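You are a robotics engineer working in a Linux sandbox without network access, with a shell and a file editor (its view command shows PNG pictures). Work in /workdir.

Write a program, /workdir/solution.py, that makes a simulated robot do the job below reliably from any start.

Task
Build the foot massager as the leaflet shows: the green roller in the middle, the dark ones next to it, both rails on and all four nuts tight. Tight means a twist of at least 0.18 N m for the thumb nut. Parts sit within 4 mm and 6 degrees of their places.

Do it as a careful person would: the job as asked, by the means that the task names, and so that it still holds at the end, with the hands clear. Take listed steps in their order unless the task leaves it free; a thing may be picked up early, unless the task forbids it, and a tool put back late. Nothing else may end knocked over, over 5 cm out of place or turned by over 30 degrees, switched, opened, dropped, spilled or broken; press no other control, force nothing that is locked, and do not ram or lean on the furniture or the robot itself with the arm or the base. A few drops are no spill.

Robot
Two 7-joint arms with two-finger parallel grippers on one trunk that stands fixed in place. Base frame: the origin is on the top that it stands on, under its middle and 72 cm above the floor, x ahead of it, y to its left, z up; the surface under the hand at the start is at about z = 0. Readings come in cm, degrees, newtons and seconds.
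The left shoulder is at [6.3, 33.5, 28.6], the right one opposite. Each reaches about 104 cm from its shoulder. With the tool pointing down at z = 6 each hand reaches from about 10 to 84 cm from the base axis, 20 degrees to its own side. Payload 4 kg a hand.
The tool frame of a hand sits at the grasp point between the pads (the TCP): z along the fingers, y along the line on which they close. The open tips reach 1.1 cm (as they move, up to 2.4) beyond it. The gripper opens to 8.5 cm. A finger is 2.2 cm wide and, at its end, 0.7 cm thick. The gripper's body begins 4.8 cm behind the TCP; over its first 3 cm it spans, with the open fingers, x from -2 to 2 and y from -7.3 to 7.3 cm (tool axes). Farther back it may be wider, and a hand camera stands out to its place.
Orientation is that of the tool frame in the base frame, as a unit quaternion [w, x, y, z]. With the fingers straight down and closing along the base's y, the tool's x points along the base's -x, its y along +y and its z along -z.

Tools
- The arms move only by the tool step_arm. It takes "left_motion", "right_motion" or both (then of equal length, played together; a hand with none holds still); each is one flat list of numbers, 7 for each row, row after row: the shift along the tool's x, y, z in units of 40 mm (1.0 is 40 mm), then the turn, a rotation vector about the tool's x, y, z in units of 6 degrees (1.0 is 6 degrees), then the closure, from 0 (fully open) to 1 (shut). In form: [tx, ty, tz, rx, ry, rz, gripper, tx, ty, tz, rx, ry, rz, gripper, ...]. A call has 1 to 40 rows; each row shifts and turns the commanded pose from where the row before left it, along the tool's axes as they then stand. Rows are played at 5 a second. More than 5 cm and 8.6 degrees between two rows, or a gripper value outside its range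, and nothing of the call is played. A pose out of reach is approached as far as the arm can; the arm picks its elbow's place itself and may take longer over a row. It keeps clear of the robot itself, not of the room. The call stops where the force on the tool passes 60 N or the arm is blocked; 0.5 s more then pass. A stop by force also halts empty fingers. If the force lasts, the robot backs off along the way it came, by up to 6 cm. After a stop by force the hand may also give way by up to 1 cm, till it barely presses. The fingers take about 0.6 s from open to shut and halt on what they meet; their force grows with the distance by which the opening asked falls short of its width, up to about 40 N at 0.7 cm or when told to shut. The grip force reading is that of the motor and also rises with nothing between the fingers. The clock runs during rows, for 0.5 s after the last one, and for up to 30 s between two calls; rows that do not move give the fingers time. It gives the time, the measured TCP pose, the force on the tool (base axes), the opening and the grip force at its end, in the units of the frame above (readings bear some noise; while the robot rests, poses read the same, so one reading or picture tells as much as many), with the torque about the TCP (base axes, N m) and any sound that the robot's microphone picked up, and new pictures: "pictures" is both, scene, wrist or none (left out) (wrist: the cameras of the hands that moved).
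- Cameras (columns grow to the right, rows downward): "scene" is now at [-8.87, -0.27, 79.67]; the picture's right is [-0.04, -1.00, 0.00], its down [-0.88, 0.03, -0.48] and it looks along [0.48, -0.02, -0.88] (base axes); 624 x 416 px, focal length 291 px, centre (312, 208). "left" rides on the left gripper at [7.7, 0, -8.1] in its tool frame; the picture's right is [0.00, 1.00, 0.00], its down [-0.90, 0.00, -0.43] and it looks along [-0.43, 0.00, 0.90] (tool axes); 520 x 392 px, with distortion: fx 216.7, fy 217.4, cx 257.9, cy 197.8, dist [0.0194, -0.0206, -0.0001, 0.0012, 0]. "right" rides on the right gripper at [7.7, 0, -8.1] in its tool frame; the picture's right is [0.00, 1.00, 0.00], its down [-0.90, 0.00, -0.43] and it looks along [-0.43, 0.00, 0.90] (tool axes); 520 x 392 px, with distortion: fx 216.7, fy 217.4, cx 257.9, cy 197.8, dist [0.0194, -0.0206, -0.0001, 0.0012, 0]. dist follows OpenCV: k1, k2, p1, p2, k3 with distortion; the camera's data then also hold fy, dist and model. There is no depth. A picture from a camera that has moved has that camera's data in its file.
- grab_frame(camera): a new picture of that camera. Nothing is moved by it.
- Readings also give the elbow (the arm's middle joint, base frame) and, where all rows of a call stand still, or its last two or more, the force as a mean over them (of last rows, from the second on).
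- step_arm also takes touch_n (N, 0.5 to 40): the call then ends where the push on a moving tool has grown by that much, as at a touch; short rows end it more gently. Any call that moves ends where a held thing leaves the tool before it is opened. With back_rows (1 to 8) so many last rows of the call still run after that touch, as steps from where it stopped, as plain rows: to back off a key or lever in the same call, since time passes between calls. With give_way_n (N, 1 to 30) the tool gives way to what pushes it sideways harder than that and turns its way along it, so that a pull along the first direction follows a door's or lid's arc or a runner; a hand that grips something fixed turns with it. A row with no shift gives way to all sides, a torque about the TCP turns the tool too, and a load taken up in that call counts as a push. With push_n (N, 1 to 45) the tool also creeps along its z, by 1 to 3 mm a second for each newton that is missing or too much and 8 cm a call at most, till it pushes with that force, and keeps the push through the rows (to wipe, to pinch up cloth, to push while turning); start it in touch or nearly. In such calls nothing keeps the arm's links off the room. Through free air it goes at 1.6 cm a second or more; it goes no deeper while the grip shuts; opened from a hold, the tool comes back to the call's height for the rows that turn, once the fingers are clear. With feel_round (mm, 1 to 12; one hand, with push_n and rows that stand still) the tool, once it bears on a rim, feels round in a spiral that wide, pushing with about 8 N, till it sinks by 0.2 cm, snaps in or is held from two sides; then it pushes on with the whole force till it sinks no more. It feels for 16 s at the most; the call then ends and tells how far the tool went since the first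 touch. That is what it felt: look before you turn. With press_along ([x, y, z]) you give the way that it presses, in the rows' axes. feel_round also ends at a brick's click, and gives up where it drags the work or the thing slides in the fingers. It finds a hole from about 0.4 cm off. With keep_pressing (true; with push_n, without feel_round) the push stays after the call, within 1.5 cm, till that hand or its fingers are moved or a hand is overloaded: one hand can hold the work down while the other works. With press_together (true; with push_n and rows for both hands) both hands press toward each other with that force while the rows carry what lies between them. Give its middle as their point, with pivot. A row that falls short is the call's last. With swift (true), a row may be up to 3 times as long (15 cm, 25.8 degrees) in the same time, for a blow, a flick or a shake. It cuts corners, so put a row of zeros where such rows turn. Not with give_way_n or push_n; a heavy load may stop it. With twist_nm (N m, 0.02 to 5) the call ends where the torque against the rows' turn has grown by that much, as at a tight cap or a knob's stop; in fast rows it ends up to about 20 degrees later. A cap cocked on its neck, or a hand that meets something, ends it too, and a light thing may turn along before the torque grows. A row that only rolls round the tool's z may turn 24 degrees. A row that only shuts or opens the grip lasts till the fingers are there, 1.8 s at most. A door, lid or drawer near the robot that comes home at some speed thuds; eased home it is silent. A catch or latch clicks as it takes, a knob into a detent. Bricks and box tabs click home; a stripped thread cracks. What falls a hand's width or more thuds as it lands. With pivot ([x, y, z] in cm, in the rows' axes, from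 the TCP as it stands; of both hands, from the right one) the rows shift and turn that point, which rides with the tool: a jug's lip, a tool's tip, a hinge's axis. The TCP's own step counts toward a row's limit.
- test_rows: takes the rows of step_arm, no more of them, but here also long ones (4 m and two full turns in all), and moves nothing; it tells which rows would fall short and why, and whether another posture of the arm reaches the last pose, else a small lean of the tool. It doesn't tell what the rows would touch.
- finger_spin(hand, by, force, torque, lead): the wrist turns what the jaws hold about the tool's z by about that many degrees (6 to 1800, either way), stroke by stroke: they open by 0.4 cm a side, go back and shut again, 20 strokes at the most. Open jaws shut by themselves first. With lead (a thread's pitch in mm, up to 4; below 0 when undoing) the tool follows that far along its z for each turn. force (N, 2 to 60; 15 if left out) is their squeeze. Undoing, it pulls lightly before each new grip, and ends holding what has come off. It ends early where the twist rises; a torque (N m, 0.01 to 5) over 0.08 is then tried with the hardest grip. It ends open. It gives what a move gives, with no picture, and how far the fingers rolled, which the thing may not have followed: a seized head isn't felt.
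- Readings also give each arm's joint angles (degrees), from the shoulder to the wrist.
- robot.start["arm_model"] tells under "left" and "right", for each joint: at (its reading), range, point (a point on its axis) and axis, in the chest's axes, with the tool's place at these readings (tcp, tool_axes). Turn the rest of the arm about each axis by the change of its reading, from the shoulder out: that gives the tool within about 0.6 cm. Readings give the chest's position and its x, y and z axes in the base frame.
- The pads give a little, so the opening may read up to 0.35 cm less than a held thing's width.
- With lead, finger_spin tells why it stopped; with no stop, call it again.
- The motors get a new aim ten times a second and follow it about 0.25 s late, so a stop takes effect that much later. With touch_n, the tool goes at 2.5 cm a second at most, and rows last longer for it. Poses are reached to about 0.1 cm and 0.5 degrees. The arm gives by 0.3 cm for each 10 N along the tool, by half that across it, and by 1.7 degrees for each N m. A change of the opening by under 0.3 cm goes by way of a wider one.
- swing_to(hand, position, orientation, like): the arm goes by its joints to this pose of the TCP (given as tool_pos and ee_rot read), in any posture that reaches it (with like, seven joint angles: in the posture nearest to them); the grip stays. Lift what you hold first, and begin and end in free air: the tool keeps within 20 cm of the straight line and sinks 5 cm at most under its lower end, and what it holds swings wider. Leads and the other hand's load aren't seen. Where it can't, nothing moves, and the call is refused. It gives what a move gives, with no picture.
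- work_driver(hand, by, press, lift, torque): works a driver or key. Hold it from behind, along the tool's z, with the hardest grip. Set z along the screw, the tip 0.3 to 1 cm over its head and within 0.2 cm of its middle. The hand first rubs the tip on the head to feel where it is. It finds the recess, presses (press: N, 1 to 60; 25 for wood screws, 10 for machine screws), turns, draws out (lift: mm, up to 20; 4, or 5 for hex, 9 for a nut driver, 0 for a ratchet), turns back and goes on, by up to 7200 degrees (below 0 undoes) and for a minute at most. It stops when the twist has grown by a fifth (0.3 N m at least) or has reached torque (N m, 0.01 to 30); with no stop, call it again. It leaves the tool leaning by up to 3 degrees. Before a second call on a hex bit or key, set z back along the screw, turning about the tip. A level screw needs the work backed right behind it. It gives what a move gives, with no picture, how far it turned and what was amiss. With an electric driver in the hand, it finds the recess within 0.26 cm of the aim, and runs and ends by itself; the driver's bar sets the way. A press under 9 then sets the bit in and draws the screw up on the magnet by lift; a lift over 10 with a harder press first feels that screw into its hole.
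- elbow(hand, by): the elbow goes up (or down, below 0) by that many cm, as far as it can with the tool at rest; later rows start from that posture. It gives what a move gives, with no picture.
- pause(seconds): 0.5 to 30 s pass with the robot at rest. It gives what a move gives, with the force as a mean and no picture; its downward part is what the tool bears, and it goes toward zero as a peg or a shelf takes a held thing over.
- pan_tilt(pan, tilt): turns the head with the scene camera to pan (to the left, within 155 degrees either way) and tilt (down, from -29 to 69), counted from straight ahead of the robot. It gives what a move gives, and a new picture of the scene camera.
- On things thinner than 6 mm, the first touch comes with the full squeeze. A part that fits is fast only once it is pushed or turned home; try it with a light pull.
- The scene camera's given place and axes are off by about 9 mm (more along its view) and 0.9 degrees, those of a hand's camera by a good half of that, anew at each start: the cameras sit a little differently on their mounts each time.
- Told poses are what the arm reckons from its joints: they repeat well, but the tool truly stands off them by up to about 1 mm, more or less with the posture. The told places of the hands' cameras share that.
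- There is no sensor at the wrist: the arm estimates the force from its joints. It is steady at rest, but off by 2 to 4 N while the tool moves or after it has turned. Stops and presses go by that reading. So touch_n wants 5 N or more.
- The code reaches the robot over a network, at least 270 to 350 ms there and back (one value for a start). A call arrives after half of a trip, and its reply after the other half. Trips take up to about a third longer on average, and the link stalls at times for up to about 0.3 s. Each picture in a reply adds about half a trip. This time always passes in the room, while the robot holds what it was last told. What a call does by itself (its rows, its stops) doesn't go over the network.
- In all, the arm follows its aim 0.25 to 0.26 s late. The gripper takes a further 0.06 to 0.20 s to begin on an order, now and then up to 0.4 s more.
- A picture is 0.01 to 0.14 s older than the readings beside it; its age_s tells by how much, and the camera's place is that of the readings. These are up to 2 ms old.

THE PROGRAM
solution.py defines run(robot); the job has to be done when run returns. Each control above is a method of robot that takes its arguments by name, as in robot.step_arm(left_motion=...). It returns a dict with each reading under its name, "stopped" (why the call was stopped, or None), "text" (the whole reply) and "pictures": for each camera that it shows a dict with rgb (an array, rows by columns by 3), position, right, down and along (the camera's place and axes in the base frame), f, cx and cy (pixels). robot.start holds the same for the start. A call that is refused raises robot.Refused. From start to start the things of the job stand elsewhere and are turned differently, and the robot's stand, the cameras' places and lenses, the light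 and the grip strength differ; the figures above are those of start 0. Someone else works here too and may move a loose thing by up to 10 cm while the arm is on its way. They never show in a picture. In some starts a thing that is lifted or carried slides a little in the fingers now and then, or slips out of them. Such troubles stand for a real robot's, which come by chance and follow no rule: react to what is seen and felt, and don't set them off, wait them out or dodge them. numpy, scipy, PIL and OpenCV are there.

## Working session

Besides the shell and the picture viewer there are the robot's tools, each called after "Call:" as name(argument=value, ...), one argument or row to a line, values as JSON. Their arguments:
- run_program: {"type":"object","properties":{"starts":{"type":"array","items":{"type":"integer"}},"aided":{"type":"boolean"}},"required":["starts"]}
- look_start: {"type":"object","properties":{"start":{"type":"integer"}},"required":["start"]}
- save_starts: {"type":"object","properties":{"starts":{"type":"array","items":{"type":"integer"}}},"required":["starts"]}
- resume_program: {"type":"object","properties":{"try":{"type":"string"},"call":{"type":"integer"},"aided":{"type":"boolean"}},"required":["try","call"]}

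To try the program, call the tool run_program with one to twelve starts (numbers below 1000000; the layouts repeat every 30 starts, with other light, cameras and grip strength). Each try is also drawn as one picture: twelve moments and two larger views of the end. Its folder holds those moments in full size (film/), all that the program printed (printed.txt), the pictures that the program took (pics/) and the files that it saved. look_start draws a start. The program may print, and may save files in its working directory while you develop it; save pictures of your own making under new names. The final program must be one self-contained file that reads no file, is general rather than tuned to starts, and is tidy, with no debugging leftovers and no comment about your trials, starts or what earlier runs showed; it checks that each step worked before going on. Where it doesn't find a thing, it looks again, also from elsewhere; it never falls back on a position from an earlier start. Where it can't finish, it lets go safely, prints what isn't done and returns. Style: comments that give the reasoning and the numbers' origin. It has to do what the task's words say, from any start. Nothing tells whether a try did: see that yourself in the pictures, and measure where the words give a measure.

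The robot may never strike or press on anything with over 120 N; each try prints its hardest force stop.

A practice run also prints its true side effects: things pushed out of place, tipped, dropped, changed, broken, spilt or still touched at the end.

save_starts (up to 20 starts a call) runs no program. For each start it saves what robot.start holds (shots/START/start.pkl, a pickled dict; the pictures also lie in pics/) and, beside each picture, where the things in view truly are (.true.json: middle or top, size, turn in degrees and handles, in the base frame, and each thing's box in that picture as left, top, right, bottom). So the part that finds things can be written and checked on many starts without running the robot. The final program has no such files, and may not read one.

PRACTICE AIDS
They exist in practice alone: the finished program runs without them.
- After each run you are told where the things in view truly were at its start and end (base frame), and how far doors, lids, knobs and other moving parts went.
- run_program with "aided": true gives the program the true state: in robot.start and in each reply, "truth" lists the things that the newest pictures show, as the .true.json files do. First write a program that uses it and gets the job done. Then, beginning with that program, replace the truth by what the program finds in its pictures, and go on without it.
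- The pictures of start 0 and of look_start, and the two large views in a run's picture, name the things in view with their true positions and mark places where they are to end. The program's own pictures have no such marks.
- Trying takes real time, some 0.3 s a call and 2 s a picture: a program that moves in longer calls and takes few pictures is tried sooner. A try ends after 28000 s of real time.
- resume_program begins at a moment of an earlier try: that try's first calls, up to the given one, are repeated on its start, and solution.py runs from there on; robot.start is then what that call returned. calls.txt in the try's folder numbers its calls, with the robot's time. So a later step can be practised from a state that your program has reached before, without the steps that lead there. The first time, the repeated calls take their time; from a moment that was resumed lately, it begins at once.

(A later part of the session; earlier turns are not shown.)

```bash
cd /workdir; cat src/d_search.py src/e_room.py src/f_arm.py
```

```text
# ---------------------------------------------------------------- searching the table

CELL = .25                 # the size of a pixel of the top view


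def ramp(x, low, high):
    return np.clip((x - low) / (high - low), 0, 1)


def colours(view, pixels):
    """The logarithm of these pixels' colours over the table's, which takes out the light's cast."""
    log = np.log(view.rgb[view.clear > 0] + 6)
    red, yellow = log[:, 0] - log[:, 1], log[:, 1] - log[:, 2]
    wood = (red > .08) & (red < .45) & (yellow > .2) & (yellow < .7) & (log[:, 0] > 4.4)
    rgb = sample(cv2.GaussianBlur(view.rgb, (0, 0), .6), pixels)
    burnt_out = .4 * ramp(rgb.min(-1, keepdims=True), 190, 240)     # brighter than it can read
    return np.log(rgb + 6) + burnt_out - np.median(log[wood] if wood.any() else log, 0)


def likeness(kind, log, blur):
    """How much each pixel looks like that kind, 0 to 1, from the logarithm of its colour over
    the table's. `blur` is the number of pixels in half a centimetre."""
    light, red, yellow = log.mean(-1), log[..., 0] - log[..., 1], log[..., 1] - log[..., 2]
    # White gloss on the table lowers `yellow` twice as much as `red`, so this leaves gloss out.
    redder = red - .5 * yellow
    busy = cv2.GaussianBlur(abs(light - cv2.GaussianBlur(light, (0, 0), .8 * blur)), (0, 0), blur)
    return {
        'frame': lambda: -.3 * np.maximum(likeness('tray', log, blur), likeness('leaflet', log, blur)),
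        'tray': lambda: ramp(red, -.15, -.3) * ramp(light, 0, -.2),
        'leaflet': lambda: ramp(yellow, -.15, -.3) * ramp(light, -.7, -.4),
        'jade': lambda: ramp(red, -.1, -.25) * ramp(busy, .05, .12) * ramp(light, -.9, -.5),
        'ribbed': lambda: ramp(redder, .15, .35) * ramp(light, -.5, -.9),
        'toothed': lambda: ramp(abs(red - .03), .2, .1) * ramp(abs(yellow), .3, .15) * ramp(busy, .03, .08),
        'rail': lambda: ramp(redder, .05, .18),
        'nut': lambda: np.maximum(ramp(yellow - red, .12, .35) * ramp(red, -.32, -.2), ramp(light, .5, .8)),
    }[kind]().astype(np.float32)


# For each kind: the height at which it shows, the half-sizes of its coloured patch, the turns to try.
LOOKS = {
    'frame': (WALL_TOP, 13.4, 8.3, range(-90, 90, 3)),
    'tray': (.5, 14.5, 13, range(-20, 21, 4)),
    'leaflet': (0, 1, 21, range(-20, 21, 4)),
    'jade': (2.5, 6.4, 1.6, range(0, 180, 6)),
    'ribbed': (2.5, 6.4, 1.7, range(0, 180, 6)),
    'toothed': (2.5, 6.4, 1.7, range(0, 180, 6)),
    'rail': (1.8, 13.5, 1, range(0, 180, 3)),
    'nut': (2, 1.25, 1.25, [0]),
}


def top_view(views, z):
    """The pictures laid on the plane at height z, each spot taken from the camera nearest to it."""
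    grid = np.stack(np.meshgrid(np.arange(-4, 62, CELL), np.arange(-76, 76, CELL), z, indexing='ij'), -1)[:, :, 0]
    log, nearest = np.zeros(grid.shape, np.float32), np.full(grid.shape[:2], 60.)
    for view in views:
        pixels, distance = view.project(grid), norm(grid - view.camera[:3, 3], axis=2)
        better = view.sees(pixels) & (distance < nearest)
        log[better], nearest[better] = colours(view, pixels)[better], distance[better]
    return grid, log, cv2.erode((nearest < 60).astype(np.uint8), np.ones((5, 5)))


def candidates(kind, views, count, rise=0, shape=None, about=0):
    """The most likely places of that kind, best first, by its colour and its outline from above.
    `rise` is how much higher than on the table it is looked for, `about` its likely heading."""
    height, long, wide, turns = LOOKS[kind]
    turns = about + np.array(turns)
    grid, log, seen = top_view(views, height + rise)
    colour = likeness(kind, log, .5 / CELL) * seen
    tones = np.dstack([log.mean(2), log[..., 0] - log[..., 1], log[..., 1] - log[..., 2]])
    field = edge_field(tones, np.ones(seen.shape), 1) * seen
    half = int(np.hypot(long, wide) / CELL) + 8
    offsets = np.stack(np.mgrid[-half:half + 1, -half:half + 1], -1) * CELL
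    shape = shape or SHAPES.get(kind)
    scores = []
    for turn in turns:
        T = pose(rz=turn)
        x, y = np.moveaxis(abs(offsets @ T[:2, :2]), -1, 0)
        outside = np.hypot(x, y) - long if kind == 'nut' else np.maximum(x - long, y - wide)
        inner, ring = outside < 0, (outside > .3) & (outside < 1.5)
        if kind == 'leaflet':                           # more of it lies behind its lowest strip
            ring &= offsets @ T[:2, 0] < long
        contrast = 0 if kind == 'frame' else .7         # the frame has the table's own colour
        score = signal.correlate(colour, inner / inner.sum() - contrast * ring / ring.sum(), 'same', 'fft')
        if shape:
            P, D = shape.outline(np.array([.01, .01, 999]))
            cells, D = np.round(apply(T, P)[:, :2] / CELL).astype(int) + half, apply(T, D)
            template = np.zeros(inner.shape, np.complex64)
            np.add.at(template, tuple(cells.T), (D[:, 0] - 1j * D[:, 1]) ** 2 / len(P))
            score += signal.correlate(field, template, 'same', 'fft').real
        scores.append(score)
    best, which = np.max(scores, 0), np.argmax(scores, 0)
    # The frame also matches itself a slot further on, so its neighbours stay in the running.
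    apart = (3, 3) if kind == 'frame' else (1.7 * long, 1.7 * wide)
    found = []
    for _ in range(count):
        cell = np.unravel_index(best.argmax(), best.shape)
        T = pose(*grid[cell], rz=turns[which[cell]])
        found.append((best[cell], T))
        best[(abs(apply(inv(T), grid)[..., :2]) < apart).all(2)] = -9
    return found


def colour_share(kind, T, views):
    """How much of the part, at this pose, has the colour of its kind, in the picture that shows it best."""
    _, long, wide, _ = LOOKS[kind]
    x, y = np.meshgrid(np.arange(-long - 1, long + 1, CELL / 2), np.arange(-wide - 1, wide + 1, CELL / 2))
    inner = (abs(np.hypot(x, y) - .75) < .25) if kind == 'nut' else (abs(x) < long - .3) & (abs(y) < .6 * wide)
    face = levelled(T) if kind == 'nut' else T
    points = apply(face, np.dstack([x, y, 0 * x + .9 * abs(T[2, 2]) * (kind == 'nut')]))
    shares = []
    for view in views:
        pixels = view.project(points)
        seen = likeness(kind, colours(view, pixels), 1 / CELL)[inner & view.sees(pixels)]
        shares.append(seen.sum() / (len(seen) + .1 * inner.sum()))
    return max(shares)


def best_fit(shape, T, views, guesses):
    """The best of several fits. Each guess is (turn from T, sigma, handicap for being unusual)."""
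    fits = [(fit(shape, T @ turn, sigma, views, 2), handicap) for turn, sigma, handicap in guesses]
    return max(fits, key=lambda f: f[0][1] - f[1])[0]


def levelled(T):
    """The same place and heading, without any tilt."""
    return pose(*T[:3, 3], rz=heading(T[:, 0]))


def unrolled(T):
    """The same place and x axis, with the y axis level."""
    return levelled(T) @ pose(ry=-np.degrees(np.arcsin(T[2, 0])))


def slant(T):
    """The angle between a pose's z axis and the vertical."""
    return np.degrees(np.arccos(np.clip(T[2, 2], -1, 1)))


def fit_anyhow(kind, T, views, blocks):
    """Fits a part that looks as if it lay at T. One that has fallen may lie higher or lean, so
    unless the fit is good, its ends are also tried at other heights along their lines of sight.
    Of those fits only such count as rest on the blocks."""
    shape, long = SHAPES[kind], LOOKS[kind][1]
    sigma = {'rail': [1, .4, .6, 12, 4, 1.5], 'nut': [.3, .3, .3, 3, 3, 0]}.get(kind, [.5, .4, .5, 0, 5, 3])
    fits = [fit(shape, T, sigma, views, 2)]
    if fits[0][1] < .75 and colour_share(kind, T, views) > .35:
        eye = min((view.camera[:3, 3] for view in views), key=lambda eye: norm(eye - T[:3, 3]))
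        rays = apply(T, [[-long, 0, 0], [long, 0, 0]]) - eye
        levels = np.linspace(1.5, 5.5 + long / 4, 3)    # what leans on the frame ends above it
        for heights in np.arange(1.4, 7)[:, None] if kind == 'nut' else itertools.product(levels, repeat=2):
            a, b = eye + rays * ((heights - eye[2]) / rays[:, 2])[:, None]
            guess = pose(*(a + b) / 2, rz=heading(b - a)) @ pose(ry=-np.degrees(np.arcsin(unit(b - a)[2])))
            found, share = fit(shape, guess, sigma, views, 1)
            if is_borne(kind, found, blocks):
                fits.append((found, share - (.12 if kind == 'nut' else .05)))
    return max(fits, key=lambda f: f[1])


def fit_close(kind, T, views):
    """Fits a part that lies about at T, on any of its sides."""
    shape = SHAPES[kind]
    if kind == 'nut':
        flat, tipped = [.4, .4, .3, 0, 0, 0], [.4, .4, .3, 12, 12, 0]
        T, turn = pose(*T[:3, 3]), pose(*-T[:3, 3]) @ T
        guesses = [(pose(), flat, 0), (pose(), tipped, .04), (pose(rx=180), flat, .02), (pose(rx=180), tipped, .05)]
        fits = [best_fit(shape, T, views, guesses + [(turn, tipped, .04)] * int(slant(turn) > 30))]
        if fits[0][1] < .68:                            # it may lie on its rim, or on its rim and its boss
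            turns = [pose(rz=a) @ pose(rx=b) for a in range(0, 360, 45) for b in (52, 90)]
            fits.append(best_fit(shape, T, views, [(turn, tipped, 0) for turn in turns]))
        return max(fits, key=lambda f: f[1])
    if kind == 'rail':                                  # it may lean on something or stand on its edge
        rolls = (0, -22, 22, -45, 45, -68, 68, 90)
        for sigma in ([1, .6, .6, 8, 4, 2], [.4, .2, .2, 8, 1.5, .7]):      # first its line, then its roll
            T, share = best_fit(shape, unrolled(T), views, [(pose(rx=a), sigma, abs(a) / 3000) for a in rolls])
        if share < .75:                                 # its long edges fit anywhere along their line
            shifts = [(pose(x=x), [1, .1, .1, 3, .5, .3], abs(x) / 400) for x in range(-8, 9, 2)]
            T, share = best_fit(shape, T, views, shifts)
        return T @ pose(rx=180 * (T[2, 2] < 0)), share
    T, _ = fit(shape, unrolled(T), [.5, .4, .5, 0, 5, 3], views)
    # A fit that is off by a whole piece matches everywhere but at the ends.
    shifts = [pose(x=k * 12.8 / PIECES[kind]) for k in range(-2, 3)]
    return best_fit(shape, T, views, [(shift, [.1, .1, .2, 0, 1, .7], 0) for shift in shifts])


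def fit_loose(kind, T, views, blocks):
    """The pose of the part that seemed to lie at T, from close pictures. None if it isn't there."""
    shape = SHAPES[kind]
    found, share = fit_close(kind, T, views)
    if share < .68:
        T, _ = fit_anyhow(kind, pose(*found[:3, 3]) if kind == 'nut' else unrolled(found), views, blocks)
        found, share = max((found, share), fit_close(kind, T, views), key=lambda f: f[1])
    # Over half of it must match in outline and in colour; a rail's straight edges match more by chance.
    there = share > (.64 if kind == 'rail' else .52) and colour_share(kind, found, views) > .5
    still_there = support(shape, found, views[-1:]) > .4 and (
        kind == 'nut' or colour_share(kind, found, views[-1:]) > .35)
    return found if there and still_there else None

# ---------------------------------------------------------------- clearance

CABINET = 8.5              # from the leaflet's foot back to the front of the drawers


def block(T, box, is_round=False):
    """An obstacle: a box in the axes of T, or the cylinder along x that fits into it."""
    low, high = np.array(box[::2], float), np.array(box[1::2], float)
    return inv(T @ pose(*(low + high) / 2)), abs(high - low) / 2, is_round


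def clearance(points, blocks):
    """The least distance of the points from the blocks; below zero where they overlap."""
    least = 9.
    middle = points.mean(0)
    spread = norm(points - middle, axis=1).max()
    for into, half, is_round in blocks:
        if norm(np.maximum(abs(apply(into, middle)) - half, 0)) < spread + least:
            local = abs(apply(into, points))
            over = np.c_[local[:, 0] - half[0], norm(local[:, 1:], axis=1) - half[1]] if is_round else local - half
            least = min(least, (norm(np.maximum(over, 0), axis=1) + np.minimum(over.max(1), 0)).min())
    return least


def lattice(box, step):
    axes = [np.linspace(a, b, 2 + int(abs(b - a) / step)) for a, b in zip(box[::2], box[1::2])]
    return np.stack(np.meshgrid(*axes), -1).reshape(-1, 3)


def hand_points(opening, shut_to=None):
    """Points that fill the hand, and the room its fingers sweep while they shut."""
    fingers = [lattice(box, step) for width in {opening, shut_to or opening}
               for box, step in zip(finger_boxes(width), (.6, 1, 1.5))]
    fingers = np.vstack(fingers)
    knuckles, body, camera = (-2, 2, -7, 7, -9, -5.5), (-5.5, 4, -5, 5, -15, -7), (4, 10.3, -3, 3, -15, -7)
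    bulk = [lattice(box, 2) for box in (knuckles, body, camera)] + [lattice((-5.5, 4, -5, 5, -30, -18), 4)]
    return np.vstack([fingers, fingers * [1, -1, 1]] + bulk)


def part_points(kind):
    if kind == 'rail':
        return lattice((-13.5, 13.5, -1, 1, -.45, .45), 2)
    if kind == 'nut':
        return np.vstack([circle([0, 0, z], r, 12)[0] for z, r in ((-.9, .8), (-.3, 1.3), (.9, 1.3))])
    rings = [circle([0, 0, x], 1.75, 12)[0] for x in np.linspace(-6.4, 6.4, 7)]
    return np.vstack(rings + [circle([0, 0, x], .3, 4)[0] for x in (-8.1, 8.1)])[:, [2, 0, 1]]


def is_borne(kind, T, blocks):
    """Whether both halves of a part at T touch the blocks, as far as a picture can tell."""
    points = part_points(kind)
    return all(abs(clearance(apply(T, points[end * points[:, 0] > -1]), blocks)) < .9 for end in (-1, 1))


def part_blocks(kind, T):
    if kind == 'rail':
        return [block(T, (-13.5, 13.5, -1, 1, -.45, .45))]
    if kind == 'nut':
        return [block(T @ pose(ry=90), (-.9, .9, -1.3, 1.3, -1.3, 1.3), True)]
    return [block(T, (-x, x, -r, r, -r, r), True) for x, r in ((6.4, 1.7), (8.1, .3))]


def frame_blocks(T):
    boxes = [(-13.5, 13.5, -8.3, 8.3, 0, 1.5)]
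    for s in (-1, 1):
        boxes.append((-13.5, 13.5, s * 6.5, s * 8.3, 0, WALL_TOP))
        boxes += [(x - .3, x + .3, s * STUD_Y - .3, s * STUD_Y + .3, 0, STUD_TOP) for x in (-STUD_X, STUD_X)]
    return [block(T, box) for box in boxes]


def tray_blocks(T, side):
    """The rim, the roller racks, the rail supports and the nut pegs of the tray on that side."""
    rack_end = 4.8 if side > 0 else -1.4                # three notches on the left, two on the right
    boxes = [(x - .9, x + .9, -11.4 * side, rack_end * side, 0, 3.2) for x in (-3.4, 11.4)]
    boxes += [(-10.2, -9.8, y * side - .2, y * side + .2, 0, 1.6) for y in (-8.5, -.5)]
    for s in (-1, 1):
        boxes += [(s * 14.1, s * 14.5, -13, 13, 0, 1.15), (-14.5, 14.5, s * 12.6, s * 13, 0, 1.15),
                  (s * 10.6, s * 11.4, 8 * side, 12 * side, 0, 1.7)]
    return [block(T, box) for box in boxes]


def leaflet_blocks(T):
    """The leaflet, which leans back by 27 degrees from its foot, and the cabinet over it."""
    return [block(T @ pose(ry=27), (0, 1, -21, 21, 0, 30)), block(T, (CABINET, 40, -27, 27, 0, 60))]


# The head's pole and the two arm stands: the robot keeps clear of them, but not what it carries.
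STANDS = [block(pose(x, y, ry=-90), (0, 30, -r, r, -r, r), True)
          for x, y, r in ((0, 0, 5), (6.3, 33.5, 5.5), (6.3, -33.5, 5.5))]


# ---------------------------------------------------------------- the arms

DOWN = pose(rx=180)        # fingers down, camera toward +x
WRIST = 30.95              # from the TCP back to the wrist's centre
UPPER_ARM, FOREARM = 42.1, 31.4
NEAREST, FARTHEST = 25.3, 72.5     # the elbow's stops keep the wrist 24.3 to 73.5 from the shoulder
LEAST_TILT = 8             # of the upper arm: upright, it is in line with the first joint and the elbow strays
ROLL_LIMIT = 150           # the last joint turns 175 degrees each way
WRIST_ROOM = 8.5           # the forearm stands out by about 6 round the wrist's centre


def hand_at(x, y, z, facing=0.):
    """The tool pointing down, with its camera on the side of `facing`."""
    return pose(x, y, z, rz=facing) @ DOWN


def raised(T, by):
    return pose(z=by) @ T


def facing_and_lean(T):
    """Splits the tool's orientation into a turn about the vertical and a lean (a rotation vector)."""
    axis = np.cross(-UP, T[:3, 2])
    lean = unit(axis) * np.degrees(np.arctan2(norm(axis), -T[2, 2]))
    return heading((pose(0, 0, 0, *-lean) @ T)[:, 0]), lean


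class Arm:
    def __init__(self, name, reply):
        self.name, self.side = name, 1 if name == 'left' else -1
        self.shoulder = np.array([6.3, 33.5 * self.side, 28.6])
        self.mount = np.zeros(6)
        self.cabinet = np.array([999., 0, 0])          # the middle of its front; out of reach until it is seen
        self.read(reply)
        self.T = self.measured         # where the rows so far have put the tool
        self.settled = self.T          # where it was when the joints were last read
        self.readings = 1              # how many readings that rests on
        self.width = OPEN              # the opening asked for
        self.load = self.grip = None   # the kind of part it holds, and the tool's pose in that part's axes

    def read(self, reply):
        self.measured = pose(*reply[self.name + '_tool_pos'])
        self.measured[:3, :3] = Rotation.from_quat(np.roll(reply[self.name + '_ee_rot'], -1)).as_matrix()
        self.opening = reply[self.name + '_gripper_width']
        self.joints = reply[self.name + '_joint angles']

    def settle(self, afresh):
        """Brings T into line with the reading. Each move ends about 0.05 off, each time in another
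        direction, so readings are averaged, unless the tool was stopped or moved by other means."""
        off = six(inv(self.T) @ self.measured)
        self.readings = 1 if afresh or norm(off[:3]) > .4 or norm(off[3:]) > 2 else min(self.readings + 1, 4)
        self.T = self.settled = self.T @ pose(*off / self.readings)

    def wrist(self, T):
        return T[:3, 3] - WRIST * T[:3, 2] - self.shoulder

    def roll(self, T):
        """About how far the last joint is turned in this pose."""
        return wrap(facing_and_lean(T)[0] - heading(self.wrist(T)))

    def wrist_allows(self, T, slack=0):
        """Whether the arm, with the elbow up, gets its wrist to this pose. The wrist bends by 117 degrees
        at most. When it is straight, or bent far to the side, its two rolls whirl and it may flip over."""
        wrist = self.wrist(T)
        along, reach = unit(wrist), norm(wrist)
        if reach > FARTHEST:
            return False
        drop = np.arccos(np.clip((reach ** 2 + FOREARM ** 2 - UPPER_ARM ** 2) / (2 * reach * FOREARM), -1, 1))
        a, b = T[:3, 2] @ along, T[:3, 2] @ unit(along * along[2] - UP)
        ahead, under = a * np.cos(drop) + b * np.sin(drop), b * np.cos(drop) - a * np.sin(drop)    # of the forearm
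        bend, aside = np.degrees(np.arccos(np.clip([ahead, under / np.sqrt(1.001 - ahead ** 2)], -1, 1)))
        return 10 - slack / 2 < bend < 106 + slack and aside < 55 + slack

    def way_out(self, T, tilt=LEAST_TILT, margin=0.):
        """The level shift that takes the wrist clear of the robot and the cabinet; zero if it is."""
        wrist = self.wrist(T)
        elbow = apply(pose(ry=tilt), UPPER_ARM * UP)
        own = max(np.sqrt(max(0, NEAREST ** 2 - wrist[2] ** 2)),
                  np.sqrt(max(0, FOREARM ** 2 - (wrist[2] - elbow[2]) ** 2)) + elbow[0])
        # Nearer than 17 to the other shoulder, it meets the other arm.
        zones = (wrist * [1, 1, 0], own), (wrist * [1, 1, 0] + [0, 2 * self.shoulder[1], 0], 17)
        shift = sum(unit(away) * max(0, radius + margin - norm(away)) for away, radius in zones)
        # It stays ahead of the head's pole. Well to the side of the cabinet it may go on by the cabinet's depth.
        x, y, _ = wrist + self.shoulder
        front = self.cabinet[0] - WRIST_ROOM + min(max(abs(y - self.cabinet[1]) - 30, 0), 12)
        return shift + [min(max(x, 10 + margin), front - margin) - x, 0, 0]

    def reaches(self, T):
        return self.wrist_allows(T) and not self.way_out(T, margin=.4).any() and abs(self.roll(T)) < ROLL_LIMIT

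    def overhead(self):
        """The plumb pose straight up from where the tool is, well over the work."""
        return hand_at(*self.T[:2, 3], max(20, self.T[2, 3]), facing_and_lean(self.T)[0])

    def is_twisted(self):
        """Whether the upper arm has rolled so far that the first joint may run into its stop."""
        return abs(self.joints[2]) > 45 or self.joints[1] < -15

    def points(self):
        """The hand and what it holds, in the tool's axes."""
        hand = hand_points(self.opening)
        return np.vstack([hand, apply(inv(self.grip), part_points(self.load))]) if self.load else hand

    def path(self, start, goal, step, tilt=LEAST_TILT):
        """Poses one row apart on the straight way to the goal. The tool turns the way round that
        the wrist allows, and swerves where the wrist would come too near something."""
        (facing, lean), (_, goal_lean) = facing_and_lean(start), facing_and_lean(goal)
        roll = self.roll(start)
        if start is self.settled:                       # near a half turn only the joint tells which way
            joint = -self.side * self.joints[6]
            roll = joint + wrap(roll - joint)
        turn = self.roll(goal) - roll + wrap(heading(self.wrist(goal)) - heading(self.wrist(start)))
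        shift = goal[:3, 3] - start[:3, 3]
        rows = max(norm(shift) / step, np.hypot(turn, norm(goal_lean - lean)) / 8, .1)
        poses, last, astray = [start], start, self.way_out(start, tilt)
        for u in np.linspace(0, 1, int(rows * 12) + 2)[1:]:
            T = pose(*start[:3, 3] + u * shift, *lean + u * (goal_lean - lean)) @ hand_at(0, 0, 0, facing + u * turn)
            T[:3, 3] += self.way_out(T, tilt) - (1 - u) * astray
            stride = six(inv(poses[-1]) @ T)
            if last is not poses[-1] and (norm(stride[:3]) > step or norm(stride[3:]) > 8.3):
                poses.append(last)
            last = T
        return poses[1:] + [last]

    def rows(self, goals, step=4.5, tilt=LEAST_TILT):
        """Rows through the goals, with a still row at each so that no corner is cut."""
        rows = []
        for goal in goals:
            for T in self.path(self.T, goal, step, tilt):
                rows.append([*six(inv(self.T) @ T) / [4, 4, 4, 6, 6, 6], self.still()[6]])
                self.T = T
            rows.append(self.still())
        return rows

    def still(self):
        return [0.] * 6 + [1 - self.width / OPEN]
```

```bash
cd /workdir; md5sum solution.py; cp solution.py v/final_035.py 2>/dev/null || cp solution.py dev/final_035.py; grep -n "open(\|pickle\|truth\|log(" solution.py | grep -v "np.log" | head
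```

```text
0ed4a64673f0899159382d88ea712455  solution.py
```

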